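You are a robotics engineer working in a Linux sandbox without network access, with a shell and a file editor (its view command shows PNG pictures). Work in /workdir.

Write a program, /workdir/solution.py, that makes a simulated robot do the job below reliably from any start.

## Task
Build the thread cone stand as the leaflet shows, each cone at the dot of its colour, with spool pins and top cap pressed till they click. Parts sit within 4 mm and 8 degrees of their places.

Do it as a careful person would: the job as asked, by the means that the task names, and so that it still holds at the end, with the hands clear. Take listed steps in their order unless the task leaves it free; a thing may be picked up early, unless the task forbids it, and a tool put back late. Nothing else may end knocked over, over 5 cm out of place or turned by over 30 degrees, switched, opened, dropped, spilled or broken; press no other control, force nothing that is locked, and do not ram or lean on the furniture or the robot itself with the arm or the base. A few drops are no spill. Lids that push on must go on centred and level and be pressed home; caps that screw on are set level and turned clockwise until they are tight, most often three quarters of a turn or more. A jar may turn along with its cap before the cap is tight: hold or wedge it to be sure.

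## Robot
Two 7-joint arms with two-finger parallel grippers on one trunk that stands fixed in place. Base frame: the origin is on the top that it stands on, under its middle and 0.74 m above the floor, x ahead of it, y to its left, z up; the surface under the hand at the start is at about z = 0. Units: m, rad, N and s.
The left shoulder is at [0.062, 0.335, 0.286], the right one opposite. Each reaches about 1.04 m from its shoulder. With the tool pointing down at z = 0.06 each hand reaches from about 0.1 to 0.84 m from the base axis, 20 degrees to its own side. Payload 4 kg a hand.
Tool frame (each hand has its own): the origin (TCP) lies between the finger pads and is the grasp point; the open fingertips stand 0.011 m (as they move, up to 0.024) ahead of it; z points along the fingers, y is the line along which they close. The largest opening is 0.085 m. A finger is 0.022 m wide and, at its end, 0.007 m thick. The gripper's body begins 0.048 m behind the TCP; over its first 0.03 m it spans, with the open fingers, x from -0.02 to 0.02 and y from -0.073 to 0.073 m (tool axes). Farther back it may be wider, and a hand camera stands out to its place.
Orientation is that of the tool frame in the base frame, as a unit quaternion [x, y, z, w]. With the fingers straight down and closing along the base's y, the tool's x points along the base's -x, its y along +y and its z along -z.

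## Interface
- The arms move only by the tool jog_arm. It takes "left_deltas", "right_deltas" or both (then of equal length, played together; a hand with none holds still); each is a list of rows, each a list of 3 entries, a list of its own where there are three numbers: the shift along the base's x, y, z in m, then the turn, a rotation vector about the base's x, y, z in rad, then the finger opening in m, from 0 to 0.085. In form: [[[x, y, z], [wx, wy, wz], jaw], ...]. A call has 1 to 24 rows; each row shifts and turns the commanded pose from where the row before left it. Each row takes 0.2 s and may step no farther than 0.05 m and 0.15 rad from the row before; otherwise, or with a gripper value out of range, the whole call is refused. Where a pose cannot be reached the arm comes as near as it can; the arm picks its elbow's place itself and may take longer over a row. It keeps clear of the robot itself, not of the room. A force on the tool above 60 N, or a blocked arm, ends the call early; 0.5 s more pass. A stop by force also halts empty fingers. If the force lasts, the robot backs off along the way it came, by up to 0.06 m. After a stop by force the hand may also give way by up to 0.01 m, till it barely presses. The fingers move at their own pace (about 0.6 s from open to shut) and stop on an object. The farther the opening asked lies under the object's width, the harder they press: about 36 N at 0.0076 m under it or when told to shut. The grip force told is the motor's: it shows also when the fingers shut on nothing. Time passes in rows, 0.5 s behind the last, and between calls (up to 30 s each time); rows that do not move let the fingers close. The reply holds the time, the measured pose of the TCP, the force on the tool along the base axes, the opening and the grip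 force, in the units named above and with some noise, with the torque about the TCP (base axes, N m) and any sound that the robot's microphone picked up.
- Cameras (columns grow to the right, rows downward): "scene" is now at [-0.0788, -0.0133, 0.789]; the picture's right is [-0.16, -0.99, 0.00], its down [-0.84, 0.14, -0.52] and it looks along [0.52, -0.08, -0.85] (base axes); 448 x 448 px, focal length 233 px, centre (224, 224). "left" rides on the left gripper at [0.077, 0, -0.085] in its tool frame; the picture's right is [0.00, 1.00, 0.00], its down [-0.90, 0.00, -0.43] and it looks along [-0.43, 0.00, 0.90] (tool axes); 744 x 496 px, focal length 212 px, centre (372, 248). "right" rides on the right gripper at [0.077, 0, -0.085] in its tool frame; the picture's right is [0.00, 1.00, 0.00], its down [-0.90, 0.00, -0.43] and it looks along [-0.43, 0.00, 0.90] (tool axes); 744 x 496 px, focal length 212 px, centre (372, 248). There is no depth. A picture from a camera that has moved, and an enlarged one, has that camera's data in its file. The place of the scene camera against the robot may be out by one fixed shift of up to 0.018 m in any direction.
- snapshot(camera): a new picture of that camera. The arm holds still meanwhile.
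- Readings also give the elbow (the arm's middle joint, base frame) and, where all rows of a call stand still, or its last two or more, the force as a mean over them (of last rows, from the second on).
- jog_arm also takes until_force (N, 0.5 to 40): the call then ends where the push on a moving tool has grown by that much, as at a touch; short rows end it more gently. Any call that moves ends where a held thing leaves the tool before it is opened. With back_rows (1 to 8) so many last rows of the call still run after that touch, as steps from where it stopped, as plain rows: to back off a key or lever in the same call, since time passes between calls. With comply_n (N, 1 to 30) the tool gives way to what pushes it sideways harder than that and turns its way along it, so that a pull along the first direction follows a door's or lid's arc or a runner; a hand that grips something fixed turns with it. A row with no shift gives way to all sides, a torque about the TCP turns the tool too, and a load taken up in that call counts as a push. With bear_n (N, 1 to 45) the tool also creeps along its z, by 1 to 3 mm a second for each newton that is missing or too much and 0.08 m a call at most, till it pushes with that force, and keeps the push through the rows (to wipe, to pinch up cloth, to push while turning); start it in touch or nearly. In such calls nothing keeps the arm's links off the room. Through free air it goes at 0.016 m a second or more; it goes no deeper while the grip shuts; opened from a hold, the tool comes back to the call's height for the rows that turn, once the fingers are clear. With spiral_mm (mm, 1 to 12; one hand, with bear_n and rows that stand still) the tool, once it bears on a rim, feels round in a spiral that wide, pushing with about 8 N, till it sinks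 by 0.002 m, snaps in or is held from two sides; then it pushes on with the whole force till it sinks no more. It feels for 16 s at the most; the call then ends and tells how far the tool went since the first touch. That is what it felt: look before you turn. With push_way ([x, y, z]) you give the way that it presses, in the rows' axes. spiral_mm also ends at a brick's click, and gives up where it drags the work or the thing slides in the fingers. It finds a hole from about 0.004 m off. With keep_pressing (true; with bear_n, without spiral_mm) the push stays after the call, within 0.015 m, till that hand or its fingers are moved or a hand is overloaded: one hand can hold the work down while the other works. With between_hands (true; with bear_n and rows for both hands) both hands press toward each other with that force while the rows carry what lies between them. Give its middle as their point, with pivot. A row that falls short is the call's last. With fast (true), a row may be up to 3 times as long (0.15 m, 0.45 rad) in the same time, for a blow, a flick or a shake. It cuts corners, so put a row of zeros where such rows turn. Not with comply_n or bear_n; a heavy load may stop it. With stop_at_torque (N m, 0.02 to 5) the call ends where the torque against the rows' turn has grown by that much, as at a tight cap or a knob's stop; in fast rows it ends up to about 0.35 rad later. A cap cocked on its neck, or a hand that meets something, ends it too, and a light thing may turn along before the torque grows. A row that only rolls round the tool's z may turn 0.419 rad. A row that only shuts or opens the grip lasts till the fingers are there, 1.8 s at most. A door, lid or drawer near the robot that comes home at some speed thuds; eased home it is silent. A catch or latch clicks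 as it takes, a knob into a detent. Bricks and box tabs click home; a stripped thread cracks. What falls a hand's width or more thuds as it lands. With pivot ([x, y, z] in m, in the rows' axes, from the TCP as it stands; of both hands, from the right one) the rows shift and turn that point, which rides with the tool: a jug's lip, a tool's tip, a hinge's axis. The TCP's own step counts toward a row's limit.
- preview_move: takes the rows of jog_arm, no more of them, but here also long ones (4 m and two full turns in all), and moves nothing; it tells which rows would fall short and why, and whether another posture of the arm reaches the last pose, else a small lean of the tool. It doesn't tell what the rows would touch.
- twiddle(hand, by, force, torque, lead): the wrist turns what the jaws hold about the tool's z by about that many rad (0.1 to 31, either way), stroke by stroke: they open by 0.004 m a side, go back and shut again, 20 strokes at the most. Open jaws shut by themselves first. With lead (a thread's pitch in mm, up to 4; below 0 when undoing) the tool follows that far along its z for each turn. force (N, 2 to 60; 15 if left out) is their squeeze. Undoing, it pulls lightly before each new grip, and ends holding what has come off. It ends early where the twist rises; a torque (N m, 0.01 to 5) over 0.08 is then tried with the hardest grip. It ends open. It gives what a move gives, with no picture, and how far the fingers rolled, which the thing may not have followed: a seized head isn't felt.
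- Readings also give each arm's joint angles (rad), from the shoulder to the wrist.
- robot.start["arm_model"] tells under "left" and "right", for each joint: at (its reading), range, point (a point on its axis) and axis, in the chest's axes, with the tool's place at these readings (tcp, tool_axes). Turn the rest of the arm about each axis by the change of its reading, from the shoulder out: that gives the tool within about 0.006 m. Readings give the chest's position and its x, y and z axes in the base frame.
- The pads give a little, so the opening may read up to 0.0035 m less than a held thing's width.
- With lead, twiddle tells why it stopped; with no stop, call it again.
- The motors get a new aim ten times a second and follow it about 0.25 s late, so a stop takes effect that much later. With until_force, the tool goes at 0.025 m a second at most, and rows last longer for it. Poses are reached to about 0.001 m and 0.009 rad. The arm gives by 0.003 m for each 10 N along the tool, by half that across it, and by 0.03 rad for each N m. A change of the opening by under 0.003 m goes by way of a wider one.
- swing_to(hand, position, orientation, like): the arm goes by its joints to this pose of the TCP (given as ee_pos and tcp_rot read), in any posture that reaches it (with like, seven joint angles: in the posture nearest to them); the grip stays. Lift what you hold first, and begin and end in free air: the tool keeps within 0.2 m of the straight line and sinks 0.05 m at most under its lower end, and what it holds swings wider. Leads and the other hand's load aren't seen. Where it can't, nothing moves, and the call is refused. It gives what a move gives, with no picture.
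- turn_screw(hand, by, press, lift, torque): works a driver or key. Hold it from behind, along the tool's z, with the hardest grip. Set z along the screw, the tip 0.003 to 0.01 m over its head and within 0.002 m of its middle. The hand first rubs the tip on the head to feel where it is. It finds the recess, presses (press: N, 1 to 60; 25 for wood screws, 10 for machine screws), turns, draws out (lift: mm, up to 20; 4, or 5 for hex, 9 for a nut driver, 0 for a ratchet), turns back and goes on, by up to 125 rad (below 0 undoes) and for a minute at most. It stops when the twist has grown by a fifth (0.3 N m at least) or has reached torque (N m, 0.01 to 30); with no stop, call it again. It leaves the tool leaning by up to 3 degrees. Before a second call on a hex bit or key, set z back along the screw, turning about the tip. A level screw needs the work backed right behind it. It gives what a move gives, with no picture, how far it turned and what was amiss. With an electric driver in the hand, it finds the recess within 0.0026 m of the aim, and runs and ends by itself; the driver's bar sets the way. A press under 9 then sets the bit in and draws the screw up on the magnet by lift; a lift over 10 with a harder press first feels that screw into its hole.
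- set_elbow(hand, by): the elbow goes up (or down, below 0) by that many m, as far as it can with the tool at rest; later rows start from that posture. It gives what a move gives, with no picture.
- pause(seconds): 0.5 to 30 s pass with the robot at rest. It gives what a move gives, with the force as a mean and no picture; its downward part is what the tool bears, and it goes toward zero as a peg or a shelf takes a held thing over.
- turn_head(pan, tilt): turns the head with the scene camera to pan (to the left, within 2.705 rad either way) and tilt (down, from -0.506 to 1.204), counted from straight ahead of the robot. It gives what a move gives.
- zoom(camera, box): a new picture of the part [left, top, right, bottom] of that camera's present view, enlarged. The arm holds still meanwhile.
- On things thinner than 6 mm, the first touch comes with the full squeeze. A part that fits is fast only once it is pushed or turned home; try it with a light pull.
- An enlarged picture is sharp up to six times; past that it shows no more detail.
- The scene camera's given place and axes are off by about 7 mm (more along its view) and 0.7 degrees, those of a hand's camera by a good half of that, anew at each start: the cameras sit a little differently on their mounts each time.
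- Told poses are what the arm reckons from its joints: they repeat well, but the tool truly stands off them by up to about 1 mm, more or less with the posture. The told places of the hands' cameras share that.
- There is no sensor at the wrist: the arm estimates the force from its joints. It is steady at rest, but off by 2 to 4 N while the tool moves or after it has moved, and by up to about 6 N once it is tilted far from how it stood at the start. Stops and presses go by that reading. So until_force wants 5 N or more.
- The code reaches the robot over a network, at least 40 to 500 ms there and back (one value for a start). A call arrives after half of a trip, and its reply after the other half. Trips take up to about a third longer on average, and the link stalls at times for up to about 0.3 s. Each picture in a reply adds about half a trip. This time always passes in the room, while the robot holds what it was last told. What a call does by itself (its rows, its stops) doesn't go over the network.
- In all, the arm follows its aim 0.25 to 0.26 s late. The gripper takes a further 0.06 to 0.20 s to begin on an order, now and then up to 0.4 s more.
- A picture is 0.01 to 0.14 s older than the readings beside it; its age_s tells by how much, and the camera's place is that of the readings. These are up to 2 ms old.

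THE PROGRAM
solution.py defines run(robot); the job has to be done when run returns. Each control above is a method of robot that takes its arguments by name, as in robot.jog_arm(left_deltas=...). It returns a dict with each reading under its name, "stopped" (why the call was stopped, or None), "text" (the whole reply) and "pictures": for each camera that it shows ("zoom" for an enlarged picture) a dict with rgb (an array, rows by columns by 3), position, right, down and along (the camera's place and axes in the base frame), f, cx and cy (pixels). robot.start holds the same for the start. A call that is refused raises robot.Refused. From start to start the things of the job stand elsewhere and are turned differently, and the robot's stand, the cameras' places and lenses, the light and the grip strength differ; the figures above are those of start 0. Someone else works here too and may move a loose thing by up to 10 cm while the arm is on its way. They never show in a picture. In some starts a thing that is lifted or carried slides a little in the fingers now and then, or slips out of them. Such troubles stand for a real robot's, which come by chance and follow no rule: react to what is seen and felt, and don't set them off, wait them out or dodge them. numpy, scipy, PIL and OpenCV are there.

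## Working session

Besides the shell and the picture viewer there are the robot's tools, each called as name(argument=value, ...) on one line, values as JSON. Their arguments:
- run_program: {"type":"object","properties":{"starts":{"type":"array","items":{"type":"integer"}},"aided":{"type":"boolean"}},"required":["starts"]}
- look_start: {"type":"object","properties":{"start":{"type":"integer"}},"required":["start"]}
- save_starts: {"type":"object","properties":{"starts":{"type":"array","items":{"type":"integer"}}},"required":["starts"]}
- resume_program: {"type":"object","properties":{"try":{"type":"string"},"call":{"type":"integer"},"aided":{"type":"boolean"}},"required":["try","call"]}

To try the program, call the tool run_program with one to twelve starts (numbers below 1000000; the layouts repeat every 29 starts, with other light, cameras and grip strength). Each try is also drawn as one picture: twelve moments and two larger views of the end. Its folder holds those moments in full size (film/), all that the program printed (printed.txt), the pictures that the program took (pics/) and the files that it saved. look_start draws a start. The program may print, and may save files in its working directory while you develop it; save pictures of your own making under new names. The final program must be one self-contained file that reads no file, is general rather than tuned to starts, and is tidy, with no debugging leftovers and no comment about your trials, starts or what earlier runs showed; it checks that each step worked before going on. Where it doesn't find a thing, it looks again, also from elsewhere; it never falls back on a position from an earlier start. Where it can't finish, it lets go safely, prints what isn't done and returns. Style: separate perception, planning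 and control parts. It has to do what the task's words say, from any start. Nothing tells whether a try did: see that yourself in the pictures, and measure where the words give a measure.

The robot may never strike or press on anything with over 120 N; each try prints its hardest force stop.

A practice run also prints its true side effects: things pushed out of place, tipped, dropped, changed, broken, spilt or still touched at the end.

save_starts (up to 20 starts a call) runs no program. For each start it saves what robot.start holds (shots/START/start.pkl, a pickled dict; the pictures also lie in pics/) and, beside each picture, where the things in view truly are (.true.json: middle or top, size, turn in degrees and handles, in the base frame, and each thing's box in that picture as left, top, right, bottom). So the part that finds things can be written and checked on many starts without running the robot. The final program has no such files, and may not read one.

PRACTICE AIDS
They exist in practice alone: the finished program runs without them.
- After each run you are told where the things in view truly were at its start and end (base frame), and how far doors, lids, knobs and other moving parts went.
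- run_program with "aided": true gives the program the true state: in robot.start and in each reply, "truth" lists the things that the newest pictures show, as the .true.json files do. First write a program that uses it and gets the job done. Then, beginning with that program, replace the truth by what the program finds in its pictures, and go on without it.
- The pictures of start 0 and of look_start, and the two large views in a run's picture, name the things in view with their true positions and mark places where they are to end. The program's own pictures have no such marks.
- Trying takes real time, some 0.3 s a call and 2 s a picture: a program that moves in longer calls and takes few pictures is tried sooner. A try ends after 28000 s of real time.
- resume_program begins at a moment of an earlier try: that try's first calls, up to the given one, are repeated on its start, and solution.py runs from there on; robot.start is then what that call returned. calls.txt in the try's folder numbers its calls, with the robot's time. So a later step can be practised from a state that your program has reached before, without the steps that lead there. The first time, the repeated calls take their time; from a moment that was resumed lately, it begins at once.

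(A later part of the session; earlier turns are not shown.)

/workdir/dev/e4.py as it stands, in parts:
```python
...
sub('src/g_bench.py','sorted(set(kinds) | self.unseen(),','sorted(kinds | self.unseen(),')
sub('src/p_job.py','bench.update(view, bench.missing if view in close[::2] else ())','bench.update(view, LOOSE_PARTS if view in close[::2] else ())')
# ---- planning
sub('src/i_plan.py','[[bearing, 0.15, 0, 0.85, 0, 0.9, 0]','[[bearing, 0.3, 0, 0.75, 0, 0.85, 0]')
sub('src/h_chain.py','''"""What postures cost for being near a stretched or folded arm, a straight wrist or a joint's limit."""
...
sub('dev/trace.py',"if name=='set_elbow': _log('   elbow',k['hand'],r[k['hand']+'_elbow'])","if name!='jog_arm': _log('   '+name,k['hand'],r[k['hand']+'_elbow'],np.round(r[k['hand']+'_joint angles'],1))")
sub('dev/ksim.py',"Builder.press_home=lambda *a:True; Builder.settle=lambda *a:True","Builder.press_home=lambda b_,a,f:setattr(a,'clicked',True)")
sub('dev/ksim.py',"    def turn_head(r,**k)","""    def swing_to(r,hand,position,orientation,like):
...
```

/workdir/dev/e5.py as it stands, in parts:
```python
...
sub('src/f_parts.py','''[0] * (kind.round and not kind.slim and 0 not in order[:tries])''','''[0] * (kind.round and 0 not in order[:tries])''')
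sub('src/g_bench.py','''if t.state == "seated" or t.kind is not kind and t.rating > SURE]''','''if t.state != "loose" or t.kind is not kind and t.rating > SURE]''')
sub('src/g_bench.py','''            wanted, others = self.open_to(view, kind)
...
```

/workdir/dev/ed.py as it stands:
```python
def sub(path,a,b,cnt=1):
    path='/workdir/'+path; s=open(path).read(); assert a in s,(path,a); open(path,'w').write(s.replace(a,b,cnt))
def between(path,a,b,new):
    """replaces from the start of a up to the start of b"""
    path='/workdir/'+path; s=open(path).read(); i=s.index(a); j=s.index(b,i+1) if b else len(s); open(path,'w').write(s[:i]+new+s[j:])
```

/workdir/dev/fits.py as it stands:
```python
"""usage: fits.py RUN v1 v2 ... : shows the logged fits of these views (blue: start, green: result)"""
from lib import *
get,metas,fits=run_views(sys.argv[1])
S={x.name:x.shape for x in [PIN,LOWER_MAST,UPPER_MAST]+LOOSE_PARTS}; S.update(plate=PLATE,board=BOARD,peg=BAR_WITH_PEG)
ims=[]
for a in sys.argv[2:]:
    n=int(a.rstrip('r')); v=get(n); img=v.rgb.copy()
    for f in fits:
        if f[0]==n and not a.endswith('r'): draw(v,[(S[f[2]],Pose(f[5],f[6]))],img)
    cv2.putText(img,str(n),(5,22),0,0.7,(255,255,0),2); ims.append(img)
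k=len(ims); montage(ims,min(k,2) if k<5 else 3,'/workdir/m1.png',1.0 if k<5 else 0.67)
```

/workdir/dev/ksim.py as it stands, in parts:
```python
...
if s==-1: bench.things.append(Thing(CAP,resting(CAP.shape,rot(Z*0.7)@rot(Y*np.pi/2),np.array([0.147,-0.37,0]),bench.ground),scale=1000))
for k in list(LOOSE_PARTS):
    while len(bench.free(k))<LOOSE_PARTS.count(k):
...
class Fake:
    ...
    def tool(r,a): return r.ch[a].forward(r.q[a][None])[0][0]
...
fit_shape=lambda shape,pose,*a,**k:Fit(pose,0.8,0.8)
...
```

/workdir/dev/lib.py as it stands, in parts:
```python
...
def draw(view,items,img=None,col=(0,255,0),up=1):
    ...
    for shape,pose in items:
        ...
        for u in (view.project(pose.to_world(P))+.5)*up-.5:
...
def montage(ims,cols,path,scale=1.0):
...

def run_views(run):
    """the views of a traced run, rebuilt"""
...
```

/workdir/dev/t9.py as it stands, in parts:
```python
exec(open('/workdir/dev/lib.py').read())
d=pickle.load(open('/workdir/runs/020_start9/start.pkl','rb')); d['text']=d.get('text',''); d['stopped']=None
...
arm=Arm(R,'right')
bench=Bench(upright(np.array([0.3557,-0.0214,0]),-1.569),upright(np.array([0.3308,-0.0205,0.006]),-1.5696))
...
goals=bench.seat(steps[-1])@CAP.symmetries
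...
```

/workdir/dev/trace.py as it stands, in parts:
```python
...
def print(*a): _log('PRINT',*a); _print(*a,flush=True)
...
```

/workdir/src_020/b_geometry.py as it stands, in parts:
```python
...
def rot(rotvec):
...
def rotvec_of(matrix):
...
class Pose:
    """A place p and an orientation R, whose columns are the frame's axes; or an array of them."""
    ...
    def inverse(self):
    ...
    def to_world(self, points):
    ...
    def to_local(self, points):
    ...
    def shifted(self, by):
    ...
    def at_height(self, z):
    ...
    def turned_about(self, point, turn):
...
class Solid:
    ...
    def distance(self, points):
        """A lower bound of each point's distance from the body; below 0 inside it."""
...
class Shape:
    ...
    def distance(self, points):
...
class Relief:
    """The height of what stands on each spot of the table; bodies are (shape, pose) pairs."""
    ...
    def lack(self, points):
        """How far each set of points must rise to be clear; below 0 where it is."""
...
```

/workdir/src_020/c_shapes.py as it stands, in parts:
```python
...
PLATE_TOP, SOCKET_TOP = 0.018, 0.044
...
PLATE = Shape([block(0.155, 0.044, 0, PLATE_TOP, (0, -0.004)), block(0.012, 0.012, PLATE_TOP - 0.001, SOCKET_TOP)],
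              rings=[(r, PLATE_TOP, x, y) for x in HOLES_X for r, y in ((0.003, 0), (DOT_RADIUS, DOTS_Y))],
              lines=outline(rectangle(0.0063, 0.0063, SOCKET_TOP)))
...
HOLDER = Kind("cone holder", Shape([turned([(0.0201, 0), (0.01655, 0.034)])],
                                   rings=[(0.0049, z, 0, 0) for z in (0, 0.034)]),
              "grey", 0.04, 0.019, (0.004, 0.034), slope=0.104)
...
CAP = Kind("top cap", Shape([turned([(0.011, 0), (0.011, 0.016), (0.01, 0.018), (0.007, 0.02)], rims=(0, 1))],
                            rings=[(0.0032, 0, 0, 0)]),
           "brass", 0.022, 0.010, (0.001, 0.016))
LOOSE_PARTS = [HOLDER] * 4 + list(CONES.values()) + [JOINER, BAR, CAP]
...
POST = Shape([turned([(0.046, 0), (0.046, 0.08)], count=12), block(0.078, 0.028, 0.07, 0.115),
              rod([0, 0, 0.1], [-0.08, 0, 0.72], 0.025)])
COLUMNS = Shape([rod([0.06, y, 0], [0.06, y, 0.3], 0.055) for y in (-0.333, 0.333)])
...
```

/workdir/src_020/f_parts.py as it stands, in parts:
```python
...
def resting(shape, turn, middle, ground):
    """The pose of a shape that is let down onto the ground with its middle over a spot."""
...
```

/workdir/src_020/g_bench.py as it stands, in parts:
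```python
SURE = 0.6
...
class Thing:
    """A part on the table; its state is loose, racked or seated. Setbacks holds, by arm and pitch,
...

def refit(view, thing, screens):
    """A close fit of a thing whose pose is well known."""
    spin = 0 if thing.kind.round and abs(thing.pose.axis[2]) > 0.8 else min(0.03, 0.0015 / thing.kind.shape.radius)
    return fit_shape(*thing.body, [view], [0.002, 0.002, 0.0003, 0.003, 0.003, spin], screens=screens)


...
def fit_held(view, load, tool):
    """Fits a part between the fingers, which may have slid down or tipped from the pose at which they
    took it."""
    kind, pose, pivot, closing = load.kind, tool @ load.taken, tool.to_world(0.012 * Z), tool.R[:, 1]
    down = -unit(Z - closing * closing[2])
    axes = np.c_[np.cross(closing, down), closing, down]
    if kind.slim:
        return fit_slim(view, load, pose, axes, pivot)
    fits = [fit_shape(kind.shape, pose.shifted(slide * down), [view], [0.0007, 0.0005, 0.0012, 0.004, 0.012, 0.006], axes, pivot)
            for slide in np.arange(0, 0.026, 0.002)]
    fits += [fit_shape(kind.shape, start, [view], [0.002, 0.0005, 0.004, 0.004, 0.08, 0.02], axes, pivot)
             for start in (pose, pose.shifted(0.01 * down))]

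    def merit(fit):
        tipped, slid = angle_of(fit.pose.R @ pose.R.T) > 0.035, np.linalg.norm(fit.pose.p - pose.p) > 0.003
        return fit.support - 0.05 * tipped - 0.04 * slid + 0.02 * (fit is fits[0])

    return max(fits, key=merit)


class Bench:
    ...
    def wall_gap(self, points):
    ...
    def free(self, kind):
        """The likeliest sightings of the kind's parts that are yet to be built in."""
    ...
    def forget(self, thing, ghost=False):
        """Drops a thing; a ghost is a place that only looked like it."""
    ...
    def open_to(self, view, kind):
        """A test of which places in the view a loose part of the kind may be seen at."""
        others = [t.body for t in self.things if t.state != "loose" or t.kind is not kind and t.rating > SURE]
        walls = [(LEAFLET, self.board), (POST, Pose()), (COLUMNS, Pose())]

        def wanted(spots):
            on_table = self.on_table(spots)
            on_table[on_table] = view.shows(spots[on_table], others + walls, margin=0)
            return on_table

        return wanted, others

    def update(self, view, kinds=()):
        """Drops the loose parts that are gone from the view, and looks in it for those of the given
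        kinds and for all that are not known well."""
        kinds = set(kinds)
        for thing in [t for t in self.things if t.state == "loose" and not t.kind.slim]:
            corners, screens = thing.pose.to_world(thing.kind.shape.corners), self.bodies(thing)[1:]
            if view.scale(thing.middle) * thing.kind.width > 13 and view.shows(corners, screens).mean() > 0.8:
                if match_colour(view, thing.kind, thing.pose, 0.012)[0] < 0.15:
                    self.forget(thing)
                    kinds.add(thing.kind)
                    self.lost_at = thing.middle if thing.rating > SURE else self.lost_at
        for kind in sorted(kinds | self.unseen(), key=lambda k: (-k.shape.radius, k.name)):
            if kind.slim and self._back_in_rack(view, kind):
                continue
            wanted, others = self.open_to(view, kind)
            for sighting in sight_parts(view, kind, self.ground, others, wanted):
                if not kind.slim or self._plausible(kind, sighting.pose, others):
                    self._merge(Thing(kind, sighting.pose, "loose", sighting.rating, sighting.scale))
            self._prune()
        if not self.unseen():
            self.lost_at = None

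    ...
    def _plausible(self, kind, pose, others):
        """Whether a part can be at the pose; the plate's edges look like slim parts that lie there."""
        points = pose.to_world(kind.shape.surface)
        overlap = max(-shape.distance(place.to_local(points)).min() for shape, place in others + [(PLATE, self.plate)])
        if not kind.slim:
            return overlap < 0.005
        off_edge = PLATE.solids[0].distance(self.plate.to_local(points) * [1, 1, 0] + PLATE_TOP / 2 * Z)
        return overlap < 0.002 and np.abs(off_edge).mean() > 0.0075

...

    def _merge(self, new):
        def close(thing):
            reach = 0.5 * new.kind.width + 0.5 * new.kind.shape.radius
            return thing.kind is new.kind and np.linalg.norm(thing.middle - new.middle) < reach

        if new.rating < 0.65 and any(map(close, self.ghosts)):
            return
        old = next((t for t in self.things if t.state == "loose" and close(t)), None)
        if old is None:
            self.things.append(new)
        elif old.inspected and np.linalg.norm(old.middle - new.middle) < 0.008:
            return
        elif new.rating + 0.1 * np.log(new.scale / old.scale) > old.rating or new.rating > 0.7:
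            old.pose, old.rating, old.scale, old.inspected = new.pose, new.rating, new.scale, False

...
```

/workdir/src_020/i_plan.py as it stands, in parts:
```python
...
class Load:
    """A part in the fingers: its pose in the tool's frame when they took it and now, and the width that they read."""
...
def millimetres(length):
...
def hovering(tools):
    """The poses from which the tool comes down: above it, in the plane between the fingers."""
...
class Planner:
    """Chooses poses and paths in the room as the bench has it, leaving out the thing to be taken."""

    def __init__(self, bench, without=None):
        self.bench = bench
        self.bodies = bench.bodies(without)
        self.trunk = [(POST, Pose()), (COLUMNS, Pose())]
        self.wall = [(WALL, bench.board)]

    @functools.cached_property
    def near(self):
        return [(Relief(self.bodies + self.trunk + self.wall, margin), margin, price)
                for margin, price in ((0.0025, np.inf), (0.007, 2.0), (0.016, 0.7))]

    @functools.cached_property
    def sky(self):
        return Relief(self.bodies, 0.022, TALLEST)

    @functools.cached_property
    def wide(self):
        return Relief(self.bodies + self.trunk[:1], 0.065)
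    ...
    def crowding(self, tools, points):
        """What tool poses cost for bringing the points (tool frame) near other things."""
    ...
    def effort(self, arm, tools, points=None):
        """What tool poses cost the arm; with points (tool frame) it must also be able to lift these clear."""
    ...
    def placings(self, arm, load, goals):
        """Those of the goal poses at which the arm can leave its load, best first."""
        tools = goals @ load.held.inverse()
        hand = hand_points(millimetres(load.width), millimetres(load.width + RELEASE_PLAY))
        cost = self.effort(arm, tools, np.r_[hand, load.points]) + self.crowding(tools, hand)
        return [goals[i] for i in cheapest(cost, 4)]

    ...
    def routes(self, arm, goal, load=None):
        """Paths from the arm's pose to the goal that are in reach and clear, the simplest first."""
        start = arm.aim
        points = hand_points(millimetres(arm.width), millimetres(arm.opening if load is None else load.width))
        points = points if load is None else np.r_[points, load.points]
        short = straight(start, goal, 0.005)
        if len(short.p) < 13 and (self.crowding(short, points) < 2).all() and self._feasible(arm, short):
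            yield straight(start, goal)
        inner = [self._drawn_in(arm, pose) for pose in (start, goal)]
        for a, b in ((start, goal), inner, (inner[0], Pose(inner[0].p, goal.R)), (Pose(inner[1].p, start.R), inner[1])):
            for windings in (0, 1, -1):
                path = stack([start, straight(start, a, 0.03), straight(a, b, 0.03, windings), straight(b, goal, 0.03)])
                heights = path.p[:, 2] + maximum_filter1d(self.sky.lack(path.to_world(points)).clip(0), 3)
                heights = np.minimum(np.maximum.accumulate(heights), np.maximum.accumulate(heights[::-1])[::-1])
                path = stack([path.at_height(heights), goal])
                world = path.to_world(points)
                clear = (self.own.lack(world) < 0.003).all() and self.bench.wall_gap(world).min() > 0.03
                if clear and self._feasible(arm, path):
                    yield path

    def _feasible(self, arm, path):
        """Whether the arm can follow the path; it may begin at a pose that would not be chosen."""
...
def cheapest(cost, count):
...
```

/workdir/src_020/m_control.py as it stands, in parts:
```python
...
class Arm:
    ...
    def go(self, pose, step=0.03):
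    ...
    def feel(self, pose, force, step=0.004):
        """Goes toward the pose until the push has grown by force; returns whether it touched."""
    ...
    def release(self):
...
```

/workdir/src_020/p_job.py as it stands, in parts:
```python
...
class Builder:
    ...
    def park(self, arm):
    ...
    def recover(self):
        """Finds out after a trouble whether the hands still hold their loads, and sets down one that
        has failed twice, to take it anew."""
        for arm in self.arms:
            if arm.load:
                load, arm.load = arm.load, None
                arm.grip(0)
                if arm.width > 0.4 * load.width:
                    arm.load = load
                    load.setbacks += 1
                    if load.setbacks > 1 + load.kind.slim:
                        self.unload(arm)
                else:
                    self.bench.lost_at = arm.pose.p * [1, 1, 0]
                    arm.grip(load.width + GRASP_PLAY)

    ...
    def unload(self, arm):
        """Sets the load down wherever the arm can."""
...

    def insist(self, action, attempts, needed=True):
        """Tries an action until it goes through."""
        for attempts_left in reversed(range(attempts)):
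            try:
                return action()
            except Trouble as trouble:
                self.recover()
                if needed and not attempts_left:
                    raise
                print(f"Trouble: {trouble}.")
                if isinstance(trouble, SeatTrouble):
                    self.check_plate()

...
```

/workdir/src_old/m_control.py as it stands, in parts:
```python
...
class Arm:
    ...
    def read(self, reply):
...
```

```bash
cd /workdir; cat > /tmp/e1.py <<'E'
import sys; sys.path.insert(0,'/workdir/dev')
from ed import *
sub('src/g_bench.py','''def refit(view, thing, screens):''','''def overlap(body, other):
    """How deep a body's surface reaches into another body; below 0 where they are apart."""
    (shape, pose), (other_shape, other_pose) = body, other
    apart = np.linalg.norm(pose.to_world(shape.middle) - other_pose.to_world(other_shape.middle))
    if apart > shape.radius + other_shape.radius:
        return shape.radius + other_shape.radius - apart
    return -other_shape.distance(other_pose.to_local(pose.to_world(shape.surface))).min()


def refit(view, thing, screens):''')
sub('src/g_bench.py','''        others = [t.body for t in self.things if t.state != "loose" or t.kind is not kind and t.rating > SURE]
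''','''        others = [t.body for t in self.things
                  if t.state != "loose" or t.kind is not kind and t.rating > SURE and t in self.free(t.kind)]
''')
sub('src/g_bench.py','''                    self.forget(thing)
                    kinds.add(thing.kind)''','''                    self.forget(thing, ghost=thing.rating < SURE and not thing.inspected)
                    kinds.add(thing.kind)''')
between('src/g_bench.py','''        points = pose.to_world(kind.shape.surface)
        overlap = max(''','''    def _merge(self, new):''','''        depth = max(overlap((kind.shape, pose), other) for other in others + [(PLATE, self.plate)])
        if not kind.slim:
            return depth < 0.005
        points = self.plate.to_local(pose.to_world(kind.shape.surface))
        off_edge = PLATE.solids[0].distance(points * [1, 1, 0] + PLATE_TOP / 2 * Z)
        return depth < 0.002 and np.abs(off_edge).mean() > 0.0075

    def _prune(self):
        """Drops the doubtful sightings that clash with a better one, or are one too many of their kind."""
        def clash(thing, other):
            play = 0.3 * thing.kind.width
            within = other.kind.shape.distance(other.pose.to_local(thing.middle)) < play
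            return within or overlap(other.body, thing.body) > play

        for thing in sorted(self.things, key=lambda t: t.rating):
            if thing.state == "loose" and not thing.inspected:
                clashes = any(other.rating > thing.rating and clash(thing, other) for other in self.things)
                if clashes or thing.rating < SURE and thing not in self.free(thing.kind):
                    self.forget(thing)

''')
# planner
sub('src/i_plan.py','''    @functools.cached_property
    def own(self):
        return Relief(self.trunk, 0.004)
''','''    @functools.cached_property
    def bare(self):
        return Relief(self.bodies + self.trunk + self.wall, 0.0)
''')
sub('src/i_plan.py','''        """Those of the goal poses at which the arm can leave its load, best first."""''',
'''        """Those of the goal poses at which the arm can leave its load, best first; at worst the fingers
        graze something on the last millimetres."""''')
sub('src/i_plan.py','''        cost = self.effort(arm, tools, np.r_[hand, load.points]) + self.crowding(tools, hand)
        return [goals[i] for i in cheapest(cost, 4)]''','''        grazing = np.where(self.bare.lack(tools.to_world(hand)) < 0.002, 10, np.inf)
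        cost = self.effort(arm, tools, np.r_[hand, load.points]) + np.minimum(self.crowding(tools, hand), grazing)
        return [goals[i] for i in cheapest(cost, 4)]''')
sub('src/i_plan.py','''                world = path.to_world(points)
                clear = (self.own.lack(world) < 0.003).all() and self.bench.wall_gap(world).min() > 0.03
                if clear and self._feasible(arm, path):
                    yield path
''','''                if self._feasible(arm, path) and self._keeps_off(path.to_world(points)):
                    yield path

    def _keeps_off(self, points):
        """Whether the points along a path stay off the wall and the trunk; from close by they may draw away."""
        gaps = np.minimum(POST.distance(points), COLUMNS.distance(points)).min(axis=1)
        return gaps.min() > min(0.004, gaps[0] - 0.0005) and self.bench.wall_gap(points).min() > 0.03
''')
sub('src/p_job.py','''            if arm.load:
                self.unload(arm)
            with contextlib.suppress(Trouble):
                self.park(arm)''','''            if arm.load:
                self.unload(arm)
            with contextlib.suppress(Trouble):
                if arm.load:
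                    self.let_go(arm)
                self.park(arm)''')
sub('src/p_job.py','''    def insist(self, action''','''    def let_go(self, arm):
        """Lowers the load onto whatever is right below it, and leaves it there."""
        arm.feel(arm.aim.at_height(0), 6)
        arm.release()
        arm.go(hovering(arm.aim))

    def insist(self, action''')
E
python3 /tmp/e1.py; grep -n "\.own" src/*.py; python3 dev/t9.py; for s in 1 6 10 5 4; do python3 dev/odd.py 020_start$s | cut -c1-200; done 2>&1 | head -150
```

```text
1.409469017716154 0.6108652381980153
-0.002 inf 0.0886276741589677 4 -0.0006019464917781381
-0.001 inf 0.08870462402141693 4 0.0003980535082218628
-0.0005 inf 0.0889157487122377 4 0.0008980535082218077
0 0.7 0.08913144328169556 4 0.0013980535082218637
0.0005 0.7 0.0893516540120269 4 0.0018980535082218086
0.001 0.7 0.0895763273730496 4 0.0023980535082218646
0.002 0.7 0.08955370884997269 4 0.0033980535082218655
##### 020_start1
  [68s c50] forget cone holder(0.330,0.067,0.067 T23 r0.45)
  [68s c50] survey cpu 13.2 board [0.3557 0.0802 0. ] -1.578 scene [7. 55.6 3.3] ['yellow cone', 'red cone', 'green cone', 'blue cone']
[349s c202] == STEP cone holder 0.048
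  [374s c218] held v54 d [-0.2 -0.8 -0.8] rot [-0. 0.1 0. ] sup 0.23
  [377s c221] held v55 d [-0.2 -0.7 -0.4] rot [-0.1 0.1 0.1] sup 0.22
  [379s c224] held v56 d [-0.2 0.2 -1.1] rot [-0.1 0. 0.1] sup 0.24
  [381s c227] held v57 d [-0.4 -0.7 -0.8] rot [-0.1 -0.1 0.1] sup 0.23
  [383s c228] PRINT Trouble: the seat of the cone holder was not made out.
[387s c231] == STEP cone holder 0.048
  [392s c234] held v59 d [-0.4 -1. -0.2] rot [-0. 0.1 0. ] sup 0.21
  [394s c237] held v60 d [-0.1 0.2 -0.6] rot [-0.1 0.1 0.1] sup 0.21
  [396s c240] held v61 d [0.2 0.1 -0.9] rot [-0.1 -0.1 0.1] sup 0.23
  [399s c243] held v62 d [-0.5 -0.6 -0.5] rot [-0.1 -0.1 0.1] sup 0.22
  [400s c244] set_down right
  [404s c247] held v63 d [-0.4 -0.9 -0.7] rot [-0. 0.1 0. ] sup 0.22
  [415s c252] PRINT Trouble: the seat of the cone holder was not made out.
[500s c299] == STEP yellow cone -0.118
  [525s c315] held v81 d [0.9 0.6 28.5] rot [-0.3 1.1 0. ] sup 0.60
  [528s c318] held v82 d [1. 1. 28.3] rot [-0.3 1.1 0. ] sup 0.56
[584s c347] == STEP green cone 0.048
  [622s c367] held v94 d [0.5 0.2 2.7] rot [0.1 0.2 -0. ] sup 0.76
[899s c512] == REVIEW
  [911s c519] PRINT The stand is built.
  [911s c519] end, cpu 90
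##### 020_start10
  [65s c55] survey cpu 11.9 board [0.355 -0.0208 0. ] -1.553 scene [-9. 31.8 14.7] ['yellow cone', 'red cone', 'green cone', 'blue cone']
[194s c127] == STEP spool pin 0.118
  [227s c147] feel 6 True [0.1 0.7 11. ] F [-0.5, -0.7, 0.2]
  [240s c152] feel 24 True [0.3 0.2 9.5] F [2.4, 3.7, 1.2]
[371s c227] == STEP cone holder 0.118
  [414s c250] feel 6 True [1.2 0.3 38.4] F [2.2, -0.2, -3.6]
  [416s c251] feel 10 True [1.8 -0.3 36.6] F [3.1, 0.9, -1.1]
  [416s c252] held v61 d [-1.3 0.1 -0.8] rot [-0.1 -0.2 0. ] sup 0.35
  [424s c256] feel 6 True [-0.2 0.9 24.6] F [3.8, -0.9, -2.8]
  [431s c258] feel 10 False [0.1 -0.1 0.8] F [4.0, 0.0, 5.9]
[574s c350] == STEP lower mast 0
  [597s c363] touch_down 2.3 gauge
[736s c442] == STEP top cap 0
  [790s c471] feel 6 True [0.3 -0.5 6.5] F [-0.9, -1.7, 2.4]
  [793s c472] feel 10 True [0.7 0.2 2.4] F [-1.1, -1.2, 3.8]
  [796s c473] feel 24 True [0. 0.5 14.5] F [-0.6, 0.7, 3.2]
[805s c482] == REVIEW
  [816s c488] PRINT The stand is built.
  [816s c488] end, cpu 75
##### 020_start6
  [108s c58] view_of [0.41 -0.17 0.01] v22
   [0.45 -0.17 0.01] v23   [0.5 0.23 0.01] v24   [0.13 -0.13 0.01] v25   [0.1 0.11 0.01] v26   [0.14 0.19 0.01] v27   [0.5 0.27 0.01] v28   [0.09 -0.13 0.01] v29  [203s c109] survey cpu 22.7 board [0.
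[382s c206] == STEP cone holder -0.118
  [407s c221] held v50 d [0.1 -0.9 3.4] rot [0.3 -0. -0. ] sup 0.67
[489s c266] == STEP cone holder 0.118
  [512s c276] preview: left hand would fall short: row 6, 7 (row 6: the arm would meet the other arm; short by 0.009 m and 0.017 rad; another posture of the arm reaches the
  [512s c277] preview: left hand would fall short: row 22 (row 22: the arm would meet the other arm; short by 0.007 m and 0.0 rad; another posture of the arm reaches the la
  [512s c278] preview: left hand would fall short: row 22 (row 22: the arm would meet the other arm; short by 0.007 m and 0.0 rad; another posture of the arm reaches the la
  [512s c279] preview: left hand would fall short: row 8, 9, 10 (row 8: the arm would meet the other arm; short by 0.01 m and 0.07 rad; another posture of the arm reaches t
  [527s c284] jog_arm {} ['left hand out of reach, approached as far as the arm can: row 11 (row 11: the arm would meet the other arm; short by 0.008 m and 0.0 rad)']
  [527s c284] PRINT Trouble: the left arm did not get through: it fell short.
[731s c395] == STEP lower mast 0
  [767s c414] feel 6 True [-0.1 0.1 22.9] F [-0.1, 0.8, -0.3]
  [775s c416] feel 10 True [-0.3 0.1 -0.7] F [-1.5, 2.1, 2.5]
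[777s c419] == STEP mast joiner 0
  [799s c434] held v102 d [-0.5 0.4 1.1] rot [-0.1 1.8 0.1] sup 0.79
  [808s c437] feel 6 True [0.5 -0.5 18.5] F [-2.7, 2.8, 2.6]
  [814s c438] feel 10 False [0.9 -0.3 -1.7] F [-3.5, 3.7, 10.1]
[860s c463] == STEP guide bar 0
  [883s c478] held v112 d [-0.2 0.5 2.6] rot [-0. -0.1 -0. ] sup 0.78
[970s c516] == REVIEW
  [982s c523] PRINT The stand is built.
  [982s c523] end, cpu 88
##### 020_start10
  [65s c55] survey cpu 11.9 board [0.355 -0.0208 0. ] -1.553 scene [-9. 31.8 14.7] ['yellow cone', 'red cone', 'green cone', 'blue cone']
[194s c127] == STEP spool pin 0.118
  [227s c147] feel 6 True [0.1 0.7 11. ] F [-0.5, -0.7, 0.2]
  [240s c152] feel 24 True [0.3 0.2 9.5] F [2.4, 3.7, 1.2]
[371s c227] == STEP cone holder 0.118
  [414s c250] feel 6 True [1.2 0.3 38.4] F [2.2, -0.2, -3.6]
  [416s c251] feel 10 True [1.8 -0.3 36.6] F [3.1, 0.9, -1.1]
  [416s c252] held v61 d [-1.3 0.1 -0.8] rot [-0.1 -0.2 0. ] sup 0.35
  [424s c256] feel 6 True [-0.2 0.9 24.6] F [3.8, -0.9, -2.8]
  [431s c258] feel 10 False [0.1 -0.1 0.8] F [4.0, 0.0, 5.9]
[574s c350] == STEP lower mast 0
  [597s c363] touch_down 2.3 gauge
[736s c442] == STEP top cap 0
  [790s c471] feel 6 True [0.3 -0.5 6.5] F [-0.9, -1.7, 2.4]
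  [793s c472] feel 10 True [0.7 0.2 2.4] F [-1.1, -1.2, 3.8]
  [796s c473] feel 24 True [0. 0.5 14.5] F [-0.6, 0.7, 3.2]
[805s c482] == REVIEW
  [816s c488] PRINT The stand is built.
  [816s c488] end, cpu 75
##### 020_start5
  [78s c54] survey cpu 19.5 board [0.3557 -0.0185 0. ] -1.576 scene [-22.9 45.7 -3.1] ['yellow cone', 'red cone', 'green cone', 'blue cone']
[182s c102] == STEP spool pin 0.048
  [216s c121] feel 6 True [-0.2 0.5 6.5] F [1.1, 0.4, -0.4]
  [218s c122] feel 10 True [0. 0.3 3.7] F [0.9, 0.0, 1.3]
[224s c127] == STEP spool pin 0.118
  [228s c130] forget yellow cone(0.474,-0.222,0.062 T0 r0.78)
[458s c263] == STEP red cone -0.048
  [480s c277] jog_arm {} ['heard: thud', 'stopped in row 12 (right hand): the held thing left the tool; the commanded pose is now the measured one']
  [483s c279] PRINT Trouble: the red cone slipped out of the fingers.
[483s c279] == STEP red cone -0.048
  [485s c282] view_of [0.33 -0.18 0.01] v72
[597s c348] == STEP lower mast 0
  [622s c362] touch_down 1.8 gauge
[786s c460] == REVIEW
  [788s c463] fit refit yellow cone v117 d [-1.8 3.2 -0. ] rot [-0. -0.1 0. ] sup 0.90 shown 0.18
  [797s c466] PRINT The stand is built.
  [797s c466] end, cpu 87
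##### 020_start4
  [59s c49] survey cpu 12.9 board [0.3556 0.0782 0. ] -1.56 scene [24.2 41.1 9.1] ['yellow cone', 'red cone', 'green cone', 'blue cone']
[59s c49] == STEP spool pin -0.118
  [104s c68] feel 6 True [-0. -0.2 11.3] F [-1.0, 0.8, 1.1]
  [112s c72] feel 6 True [0.1 1.6 10.5] F [-0.4, -1.1, -0.4]
  [120s c76] feel 6 True [-0. -2.2 11.9] F [0.6, -0.7, 1.4]
  [128s c80] feel 6 True [0.1 3.7 12. ] F [0.6, 0.1, 1.5]
  [136s c84] feel 6 True [0.1 -3.7 11.9] F [-1.0, -0.1, 2.2]
  [145s c88] feel 6 True [-1.2 1. 4.1] F [1.4, -1.1, 0.7]
[152s c94] == STEP spool pin -0.048
  [186s c114] feel 6 True [0.2 0.2 10.8] F [0.5, 1.4, -0.1]
[202s c123] == STEP spool pin 0.048
  [225s c136] touch_down 5.4 gauge
  [234s c142] feel 6 True [-0.2 0.1 12.3] F [-0.7, 1.1, 0.7]
  [245s c147] feel 10 True [-0.4 1.1 4.6] F [-0.5, -1.0, 1.8]
[251s c152] == STEP spool pin 0.118
  [284s c171] feel 6 True [-0.1 0.3 11. ] F [-0.1, -1.0, 0.1]
[560s c342] == STEP lower mast 0
  [583s c355] touch_down 4.0 gauge
[600s c365] == STEP mast joiner 0
  [622s c380] held v94 d [-0.9 0.8 3.8] rot [-0.5 0.1 0.2] sup 0.85
[777s c465] == REVIEW
  [788s c472] PRINT The stand is built.
  [788s c472] end, cpu 75
```

```bash
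cd /workdir; awk '/STEP top cap/{f=1} f' runs/020_start10/log.txt | cut -c1-220; for r in 020_start1 020_start4 020_start5 020_start6 020_start7 019_start2 019_start12; do echo $r; awk '/STEP top cap/{f=1} f' runs/$r/log.txt | grep "feel\|heard\|confirm\|held" | cut -c1-200; done; ls runs/020_start10
```

```text
[736s c442] == STEP top cap 0
[736s c442]   choose top cap(0.128,-0.257,0.011 T90 r0.83)  left cost 11.7 pitch 90 tooltilt 15 open 0.042 hold [-23.   0.  10.] STAGE cpu 2.5
[736s c442]   look left [ 0.125 -0.255  0.011]
[743s c446]   inspected v108 top cap(0.129,-0.261,0.010 T0 r0.72) cpu 0.2
[743s c446]   choose top cap(0.129,-0.261,0.010 T0 r0.72) insp right cost 3.1 pitch 35 tooltilt 35 open 0.042 hold [-13.2   0.   28.8]  cpu 0.9
[743s c446]   park left
[755s c451]    set_elbow left [0.0109, 0.4071, 0.6972] [ 0.9 -0.2  0.9  1.4  0.8  1.1 -0.4]
[758s c453]    set_elbow left [0.0301, 0.346, 0.7051] [ 0.3 -0.1  0.5  1.3  0.4  0.9 -0.2]
[769s c460]    fit refit top cap v110 d [-2.8  1.2 -0.6] rot [ 0. -0. -0.] sup 0.66 shown 1.00
[776s c464]   take True width 0.0216 q [ 0.3  0.6 -0.2  2.4 -0.   0.7 -0.2]
[782s c468]    held v111 d [-0.5 -0.5  1.9] rot [-0.  -0.5  0. ] sup 0.63
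[782s c468]    fit sight_in peg v111 d [-1.2  1.   0. ] rot [-0.1  0.1  0.1] sup 0.66 shown 0.31
[790s c471]    feel 6 True [ 0.3 -0.5  6.5] F [-0.9, -1.7, 2.4]
[793s c472]    feel 10 True [0.7 0.2 2.4] F [-1.1, -1.2, 3.8]
[793s c472]   slide_in True q [ 0.9  0.7 -0.5  1.3  0.6  1.8  0.4]
[796s c473]    feel 24 True [ 0.   0.5 14.5] F [-0.6, 0.7, 3.2]
[805s c481]     jog_arm {} ['heard: snap']
[805s c482]    fit confirm top cap v112 d [ 0.4 -1.3  0.6] rot [0.4 0.1 0. ] sup 0.75 shown 1.00
[805s c482] == REVIEW
[805s c482]   look right [ 0.33  -0.019  0.13 ]
[808s c485]    fit refit guide bar v113 d [-0.9  1.   0.1] rot [-0.   0.  -0.3] sup 0.91 shown 0.50
[808s c485]    fit refit yellow cone v113 d [ 0.9 -1.6 -0.3] rot [-0.2 -0.1  0. ] sup 0.80 shown 0.48
[808s c485]    fit refit yellow cone v113 d [ 0.5  0.8 -0.3] rot [-0.  -0.1 -0. ] sup 0.80 shown 0.56
[808s c485]    fit refit yellow cone v113 d [ 1.1 -0.1 -0.2] rot [-0.  -0.2 -0. ] sup 0.75 shown 0.56
[808s c485]    fit refit top cap v113 d [-0.3  1.2 -0.6] rot [ 0.  0. -0.] sup 0.91 shown 1.00
[808s c485]    fit refit yellow cone v113 d [ 0.6  1.7 -0.4] rot [ 0.1 -0.1 -0. ] sup 0.78 shown 0.49
[808s c485]   park right
[816s c488] PRINT The stand is built.
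[816s c488] end, cpu 75
020_start1
[882s c504]    held v126 d [-1.  -0.1  0.7] rot [ 0.1 -1.3  0. ] sup 0.76
[892s c507]    feel 6 True [ 0.4 -0.4  0.8] F [0.9, 0.0, 2.1]
[895s c508]     jog_arm {'until_force': 24} ['heard: snap']
[895s c508]    feel 24 True [ 1.1 -0.8 13.6] F [0.6, 0.0, 2.9]
[899s c512]    fit confirm top cap v127 d [-0.6 -0.9 -1.5] rot [ 0.2  0.2 -0. ] sup 0.81 shown 0.73
020_start4
[762s c457]    held v110 d [-0.2  0.6  0.3] rot [ 0.1 -0.5  0. ] sup 0.73
[771s c460]    feel 6 True [ 0.6 -1.1  0.7] F [0.5, 1.2, 0.6]
[774s c461]     jog_arm {'until_force': 24} ['heard: snap']
[777s c465]    fit confirm top cap v111 d [-0.5 -0.  -0.7] rot [ 0.1 -0.  -0. ] sup 0.86 shown 0.77
020_start5
[770s c452]    held v115 d [-0.6 -0.2  0.5] rot [ 0.  -1.2 -0. ] sup 0.75
[780s c455]    feel 6 True [-0.  -0.6  0.5] F [-1.2, -1.0, 2.3]
[782s c456]     jog_arm {'until_force': 24} ['heard: snap']
[786s c460]    fit confirm top cap v116 d [-0.7 -0.  -1. ] rot [-0.1 -0.1 -0. ] sup 0.84 shown 0.71
020_start6
[954s c508]    held v118 d [-1.2  0.7  0.8] rot [-0.  -0.6  0. ] sup 0.69
[964s c511]    feel 6 True [ 0.5 -0.1  0.4] F [-0.7, 1.0, 2.0]
[967s c512]     jog_arm {'until_force': 24} ['heard: snap']
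[970s c516]    fit confirm top cap v119 d [-0.6  0.3 -1. ] rot [-0.1 -0.  -0. ] sup 0.81 shown 0.73
020_start7
[2208s c1125]    held v239 d [-0.9  0.4  0.1] rot [ 0. -1. -0.] sup 0.71
[2218s c1128]    feel 6 True [ 0.2 -0.6  0.8] F [-0.3, 1.4, 3.2]
[2221s c1129]     jog_arm {'until_force': 24} ['heard: snap']
[2225s c1133]    fit confirm top cap v240 d [-1.1 -0.2 -1.4] rot [-0.   0.2  0. ] sup 0.78 shown 0.72
019_start2
[676s c456]    held v119 d [-0.3 -0.2  1.9] rot [-0.  -0.8  0. ] sup 0.57
[681s c458]    feel 6 True [ 0.3 -0.3  6.7] F [-2.7, -2.3, 1.7]
[682s c459]    feel 10 True [ 0.5 -0.   6.6] F [-2.3, -1.8, 1.9]
[682s c460]    held v120 d [-0.5 -0.3  2.9] rot [ 0.  -1.   0.2] sup 0.60
[688s c463]    feel 6 True [1.9 0.4 6.6] F [-2.5, -1.4, 1.4]
[689s c464]    feel 10 True [2.4 0.9 6.5] F [-2.9, -1.7, 2.3]
[689s c465]    held v121 d [ 0.6 -0.4  1. ] rot [ 0.   0.2 -0. ] sup 0.55
[694s c468]    feel 6 True [1.1 0.9 6.6] F [-2.7, -4.1, 2.4]
[696s c469]    feel 10 True [1.3 0.8 6.3] F [-2.3, -2.5, 0.6]
[696s c470]    held v122 d [ 1.1 -0.6  0.8] rot [0.  0.5 0. ] sup 0.59
[701s c473]    feel 6 True [-0.6  0.8  6.1] F [-2.8, -1.2, 1.0]
[703s c474]    feel 10 True [-0.4  1.3  5.9] F [-1.9, -1.4, 1.1]
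[703s c475]    held v123 d [ 1.  -0.8  0.7] rot [ 0.1  0.1 -0. ] sup 0.61
[709s c478]    feel 6 True [-1.1 -0.6  0.2] F [-4.5, -3.3, 1.9]
[712s c479]     jog_arm {'until_force': 24} ['heard: snap']
[712s c479]    feel 24 True [ 0.5  0.2 13.2] F [-4.4, -3.0, 3.7]
[714s c482]    fit confirm top cap v124 d [-0.4 -1.5 -1.2] rot [ 0.8  0.2 -0. ] sup 0.68 shown 0.70
019_start12
[870s c523]    held v143 d [ 0.1 -0.7  1.2] rot [0.  1.6 0.1] sup 0.66
[875s c525]    feel 6 False [ 0.8  0.6 -0.5] F [-2.9, 1.6, 4.2]
[878s c526]     jog_arm {'until_force': 24} ['heard: snap']
[882s c530]    fit confirm top cap v144 d [-0.5  0.2 -0.7] rot [-0.1 -0.1  0. ] sup 0.72 shown 0.69
calls.txt
film
film.png
log.txt
pics
printed.txt
solution.py
start.pkl
trace.pkl
```

```bash
cd /workdir/dev; awk '/\[349s/{f=1} /\[460s/{f=0} f' ../runs/020_start1/log.txt | cut -c1-180 | head -60; python3 fits.py 020_start1 54 54r 53 63
```

```text
[349s c202]    fit confirm cone holder v49 d [ 0.3 -0.  -0.3] rot [-0.2  0.   0. ] sup 0.48 shown 0.83
[349s c202] == STEP cone holder 0.048
[349s c202]   choose cone holder(0.157,-0.206,0.023 T12 r0.81)  right cost 2.2 pitch 35 tooltilt 26 open 0.060 hold [-8.9  0.  31.7]  cpu 1.2
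[349s c202]   look right [ 0.157 -0.206  0.023]
[355s c206]   inspected v51 cone holder(0.155,-0.209,0.022 T12 r0.70) cpu 0.6
[355s c206]   choose cone holder(0.155,-0.209,0.022 T12 r0.70) insp right cost 2.3 pitch 35 tooltilt 25 open 0.060 hold [-8.9  0.  31.7]  cpu 1.3
[361s c210]    fit refit cone holder v53 d [-0.1 -0.2 -0.9] rot [ 0.2 -0.1  0. ] sup 0.58 shown 0.98
[370s c215]   take True width 0.0391 q [ 0.7  0.5 -0.1  2.4  0.   0.7 -0.4]
[374s c218]    held v54 d [-0.2 -0.8 -0.8] rot [-0.   0.1  0. ] sup 0.23
[377s c221]    held v55 d [-0.2 -0.7 -0.4] rot [-0.1  0.1  0.1] sup 0.22
[379s c224]    held v56 d [-0.2  0.2 -1.1] rot [-0.1  0.   0.1] sup 0.24
[381s c227]    held v57 d [-0.4 -0.7 -0.8] rot [-0.1 -0.1  0.1] sup 0.23
[383s c228] PRINT Trouble: the seat of the cone holder was not made out.
[383s c228]   look right [0.327 0.08  0.024]
[387s c231]    fit check_plate plate v58 d [ 0.4 -1.7 -0. ] rot [ 0.   0.  -0.3] sup 0.96 shown 0.80
[387s c231]    fit check_plate plate v58 d [-0. -0.  0.] rot [ 0.  0. -0.] sup 0.96 shown 0.80
[387s c231] == STEP cone holder 0.048
[392s c234]    held v59 d [-0.4 -1.  -0.2] rot [-0.   0.1  0. ] sup 0.21
[394s c237]    held v60 d [-0.1  0.2 -0.6] rot [-0.1  0.1  0.1] sup 0.21
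[396s c240]    held v61 d [ 0.2  0.1 -0.9] rot [-0.1 -0.1  0.1] sup 0.23
[399s c243]    held v62 d [-0.5 -0.6 -0.5] rot [-0.1 -0.1  0.1] sup 0.22
[400s c244]   set_down right
[404s c247]    held v63 d [-0.4 -0.9 -0.7] rot [-0.   0.1  0. ] sup 0.22
[412s c250]    feel 5 True [0.2 0.3 6.5] F [2.4, 0.7, 1.9]
[415s c252] PRINT Trouble: the seat of the cone holder was not made out.
[415s c252]   look right [0.327 0.08  0.024]
[419s c255]    fit check_plate plate v64 d [ 0.6 -1.6 -0. ] rot [ 0.   0.  -0.3] sup 0.96 shown 0.80
[419s c255]    fit check_plate plate v64 d [-0. -0. -0.] rot [ 0.  0. -0.] sup 0.96 shown 0.80
[419s c255] == STEP cone holder 0.048
[419s c255]   choose cone holder(0.350,-0.170,0.023 T0 r1.00)  right cost 1.0 pitch 12 tooltilt 12 open 0.060 hold [-2.2  0.  29.2]  cpu 1.0
[419s c255]   look right [ 0.35  -0.17   0.023]
[424s c259]   inspected v66 cone holder(0.350,-0.169,0.023 T2 r0.69) cpu 0.2
[424s c259]   choose cone holder(0.350,-0.169,0.023 T2 r0.69) insp right cost 1.0 pitch 12 tooltilt 13 open 0.060 hold [-2.2  0.  29.2]  cpu 1.0
[429s c263]    fit refit cone holder v68 d [-0.2  0.2 -0.5] rot [-0.  -0.2  0. ] sup 0.56 shown 0.83
[437s c267]   take True width 0.0397 q [ 0.4  0.6  0.1  2.1 -0.3  0.7 -0.6]
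[442s c270]    held v69 d [-1.7  0.2  0.4] rot [ 0.1 -0.5 -0. ] sup 0.46
[442s c270]    fit sight_in spool pin v69 d [ 1.3 -1.7  0. ] rot [0. 0. 0.] sup 0.79 shown 0.48
[450s c272]    feel 6 True [ 0.2 -0.7  0.3] F [1.2, 0.2, 0.8]
[450s c272]   slide_in True q [ 0.8  0.8 -0.2  1.6  0.2  1.  -0. ]
[452s c275]    fit confirm cone holder v70 d [ 0.2 -0.6 -0.6] rot [-0. -0. -0.] sup 0.49 shown 0.78
[452s c275] == STEP cone holder 0.118
[452s c275]   choose cone holder(0.496,0.423,0.017 T1 r0.84)  left cost 1.2 pitch 0 tooltilt 1 open 0.060 hold [ 0.   0.  34.5]  cpu 1.1
[452s c275]   look left [0.496 0.423 0.017]
[452s c275]   park right
[469s c282]   inspected v72 cone holder(0.491,0.417,0.023 T1 r0.71) cpu 0.6
[469s c282]   choose cone holder(0.491,0.417,0.023 T1 r0.71) insp left cost 0.8 pitch 0 tooltilt 1 open 0.060 hold [ 0.   0.  34.5]  cpu 1.0
[475s c286]    fit refit cone holder v74 d [ 0.  -0.8 -0.4] rot [ 0.  -0.1 -0. ] sup 0.59 shown 0.90
[483s c290]   take True width 0.0383 q [-0.   0.6  0.3  1.8 -0.2  0.7  0.7]
[488s c293]    held v75 d [-0.1  0.4  0.8] rot [ 0.2  0.3 -0. ] sup 0.66
[488s c293]    fit sight_in spool pin v75 d [ 0.4 -0.9  0. ] rot [0.  0.2 0. ] sup 0.50 shown 1.00
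[496s c295]    feel 6 True [-0.   0.2 -1.2] F [-0.1, 1.8, 2.3]
[496s c295]   slide_in True q [ 0.9  0.7 -0.1  1.8  0.1  0.7  0.5]
[500s c299]    fit confirm cone holder v76 d [ 0.4 -0.2 -0.5] rot [-0.2 -0.3  0. ] sup 0.50 shown 0.72
[500s c299] == STEP yellow cone -0.118
[500s c299]   choose yellow cone(0.474,-0.150,0.062 T0 r0.68)  left cost 0.3 pitch 0 tooltilt 0 open 0.068 hold [ 0.   0.  92.3]  cpu 1.0
[500s c299]   look left [ 0.474 -0.15   0.06 ]
[506s c303]   inspected v78 yellow cone(0.471,-0.146,0.062 T0 r0.70) cpu 0.3
[506s c303]   choose yellow cone(0.471,-0.146,0.062 T0 r0.70) insp left cost 0.3 pitch 0 tooltilt 0 open 0.068 hold [ 0.   0.  92.3]  cpu 1.0
[511s c307]    fit refit yellow cone v80 d [-0.3  0.7 -0.7] rot [ 0.4 -0.1  0. ] sup 0.76 shown 1.00
[520s c312]   take True width 0.0273 q [ 0.8  0.9 -0.1  1.   0.1  1.2  0.6]
```

View /workdir/m1.png

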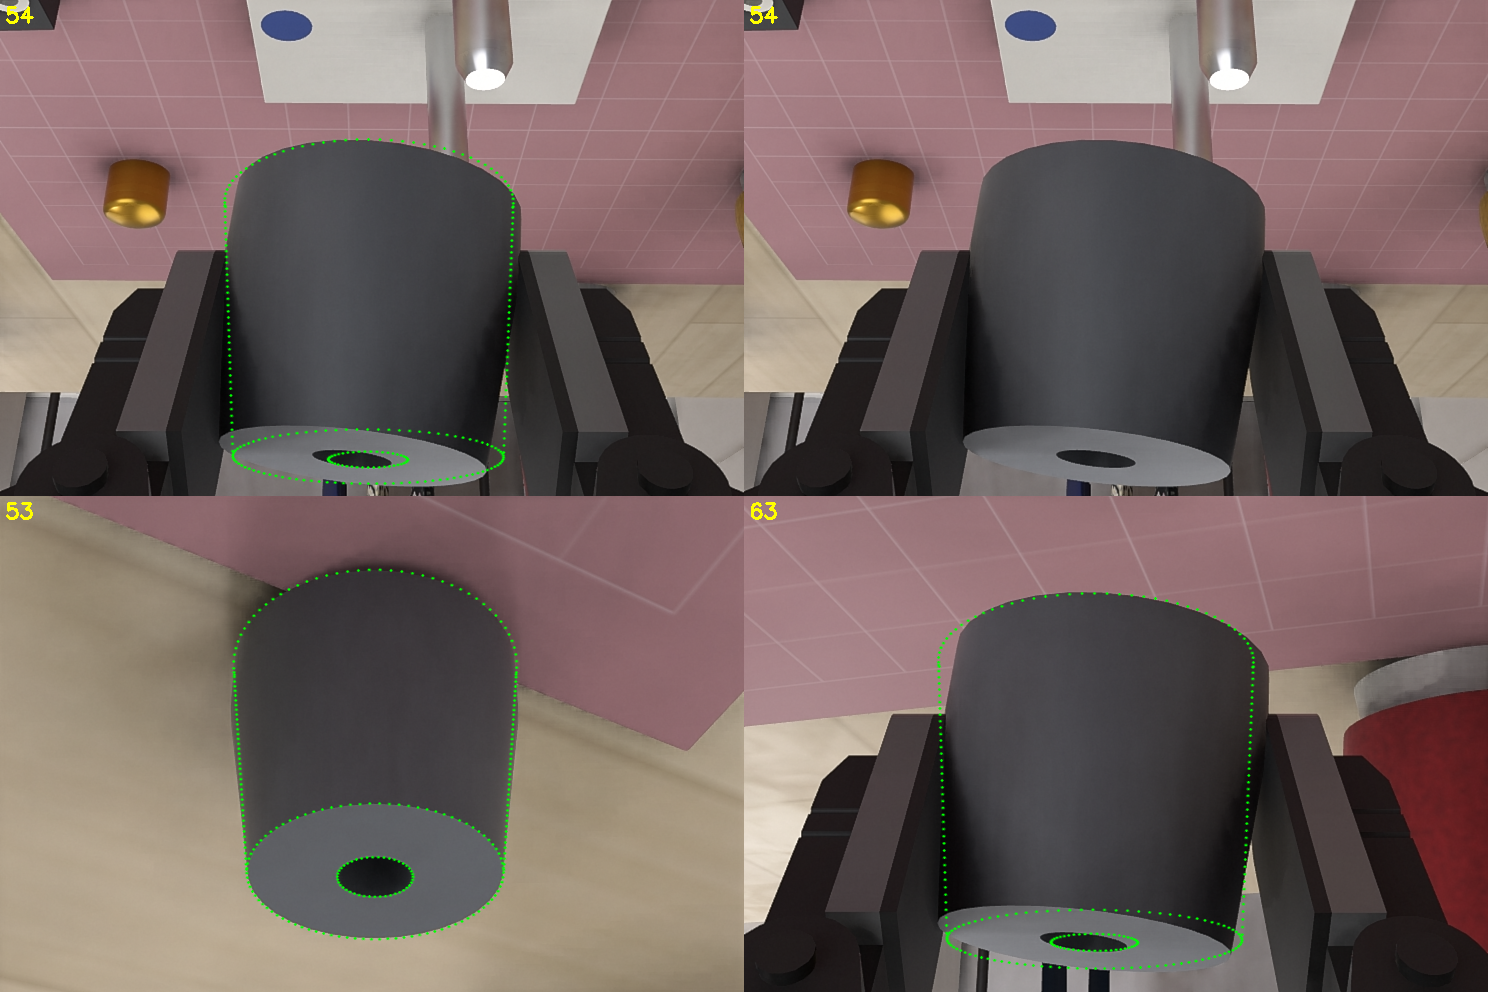

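```bash
cd /workdir; cat > /tmp/e2.py <<'E'
import sys; sys.path.insert(0,'/workdir/dev')
from ed import *
sub('src/g_bench.py','''    fits += [fit_shape(kind.shape, start, [view], [0.002, 0.0005, 0.004, 0.004, 0.08, 0.02], axes, pivot)
             for start in (pose, pose.shifted(0.01 * down))]
''','''    fits += [fit_shape(kind.shape, start, [view], [0.002, 0.0005, 0.004, 0.004, 0.08, 0.02], axes, pivot)
             for start in (pose, pose.shifted(0.01 * down))]
    if kind.slope and max(fit.support for fit in fits) < 0.45:
        flat_on_a_pad = [pose.turned_about(pivot, rot(side * kind.slope * axes[:, 0])) for side in (1, -1)]
        fits += [fit_shape(kind.shape, start, [view], [0.002, 0.001, 0.003, 0.03, 0.04, 0], axes, pivot)
                 for start in flat_on_a_pad]
''')
sub('dev/ksim.py',"for k in list(LOOSE_PARTS):","""if os.environ.get('CAP'):
    bench.things=[t for t in bench.things if t.kind is not CAP]
    bench.things.append(Thing(CAP,resting(CAP.shape,np.eye(3),np.array(eval(os.environ['CAP'])+(0,)),bench.ground),scale=1000))
for k in list(LOOSE_PARTS):""")
E
python3 /tmp/e2.py; cat > dev/t10.py <<'E'
exec(open('/workdir/dev/lib.py').read())
get,metas,fits=run_views('020_start1')
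ims=[]
for n in (54,55,59,63):
    v=get(n); f=[f for f in fits if f[0]==n and f[1]=='held'][0]
    p,R,w,q=metas[n]['arms']['right']; tool=Pose(p,R); held=tool.inverse()@Pose(f[3],f[4])
    r=fit_held(v,Load(HOLDER,held,held,w),tool)
    print(n,r.support,(r.pose.p-f[3])@R*1000,rotvec_of(r.pose.R@f[4].T)@R*57.3)
    ims.append(draw(v,[(HOLDER.shape,r.pose)]))
montage(ims,2,'/workdir/m1.png',0.6)
E
python3 dev/t10.py; cd dev; (CAP="(0.1275,-0.335)" OMP_NUM_THREADS=1 timeout 280 python3 ksim.py 8 | tail -4 | cut -c1-400) & (CAP="(0.097,-0.232)" OMP_NUM_THREADS=1 timeout 280 python3 ksim.py 9 | tail -4| cut -c1-400); wait
```

```text
54 0.7012647257089409 [-0.7137  0.4753 -0.3831] [-4.5643 -0.0649  3.1584]
55 0.7172845354886456 [-0.1247  0.757  -0.7309] [-4.6624 -0.093   3.2246]
59 0.71670522673569 [-0.3559  0.9045 -0.5177] [-4.661  -0.05    3.2357]
63 0.6943354941499864 [-0.4539  1.0877 -0.7617] [-4.5537  0.0066  3.1512]
The stand is built.
9 t 616 calls 298 elb 5 wall 0.161 arms 0.108 cpu 58 pinR0 pinR0 pinR0 pinR0 holR0 holR0 holR24 holR12 conR12 conR0 conR12 conR12 masR0 joiR0 masR0 barR0 capR35 []
The stand is built.
8 t 692 calls 327 elb 5 wall 0.161 arms 0.067 cpu 63 pinR0 pinR0 pinR0 pinR12 holR0 holR24 holR12 holL35 conL0 conR0 conR0 conR12 masR0 joiR0 masR0 barL0 capR45 stage capR0 []
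```

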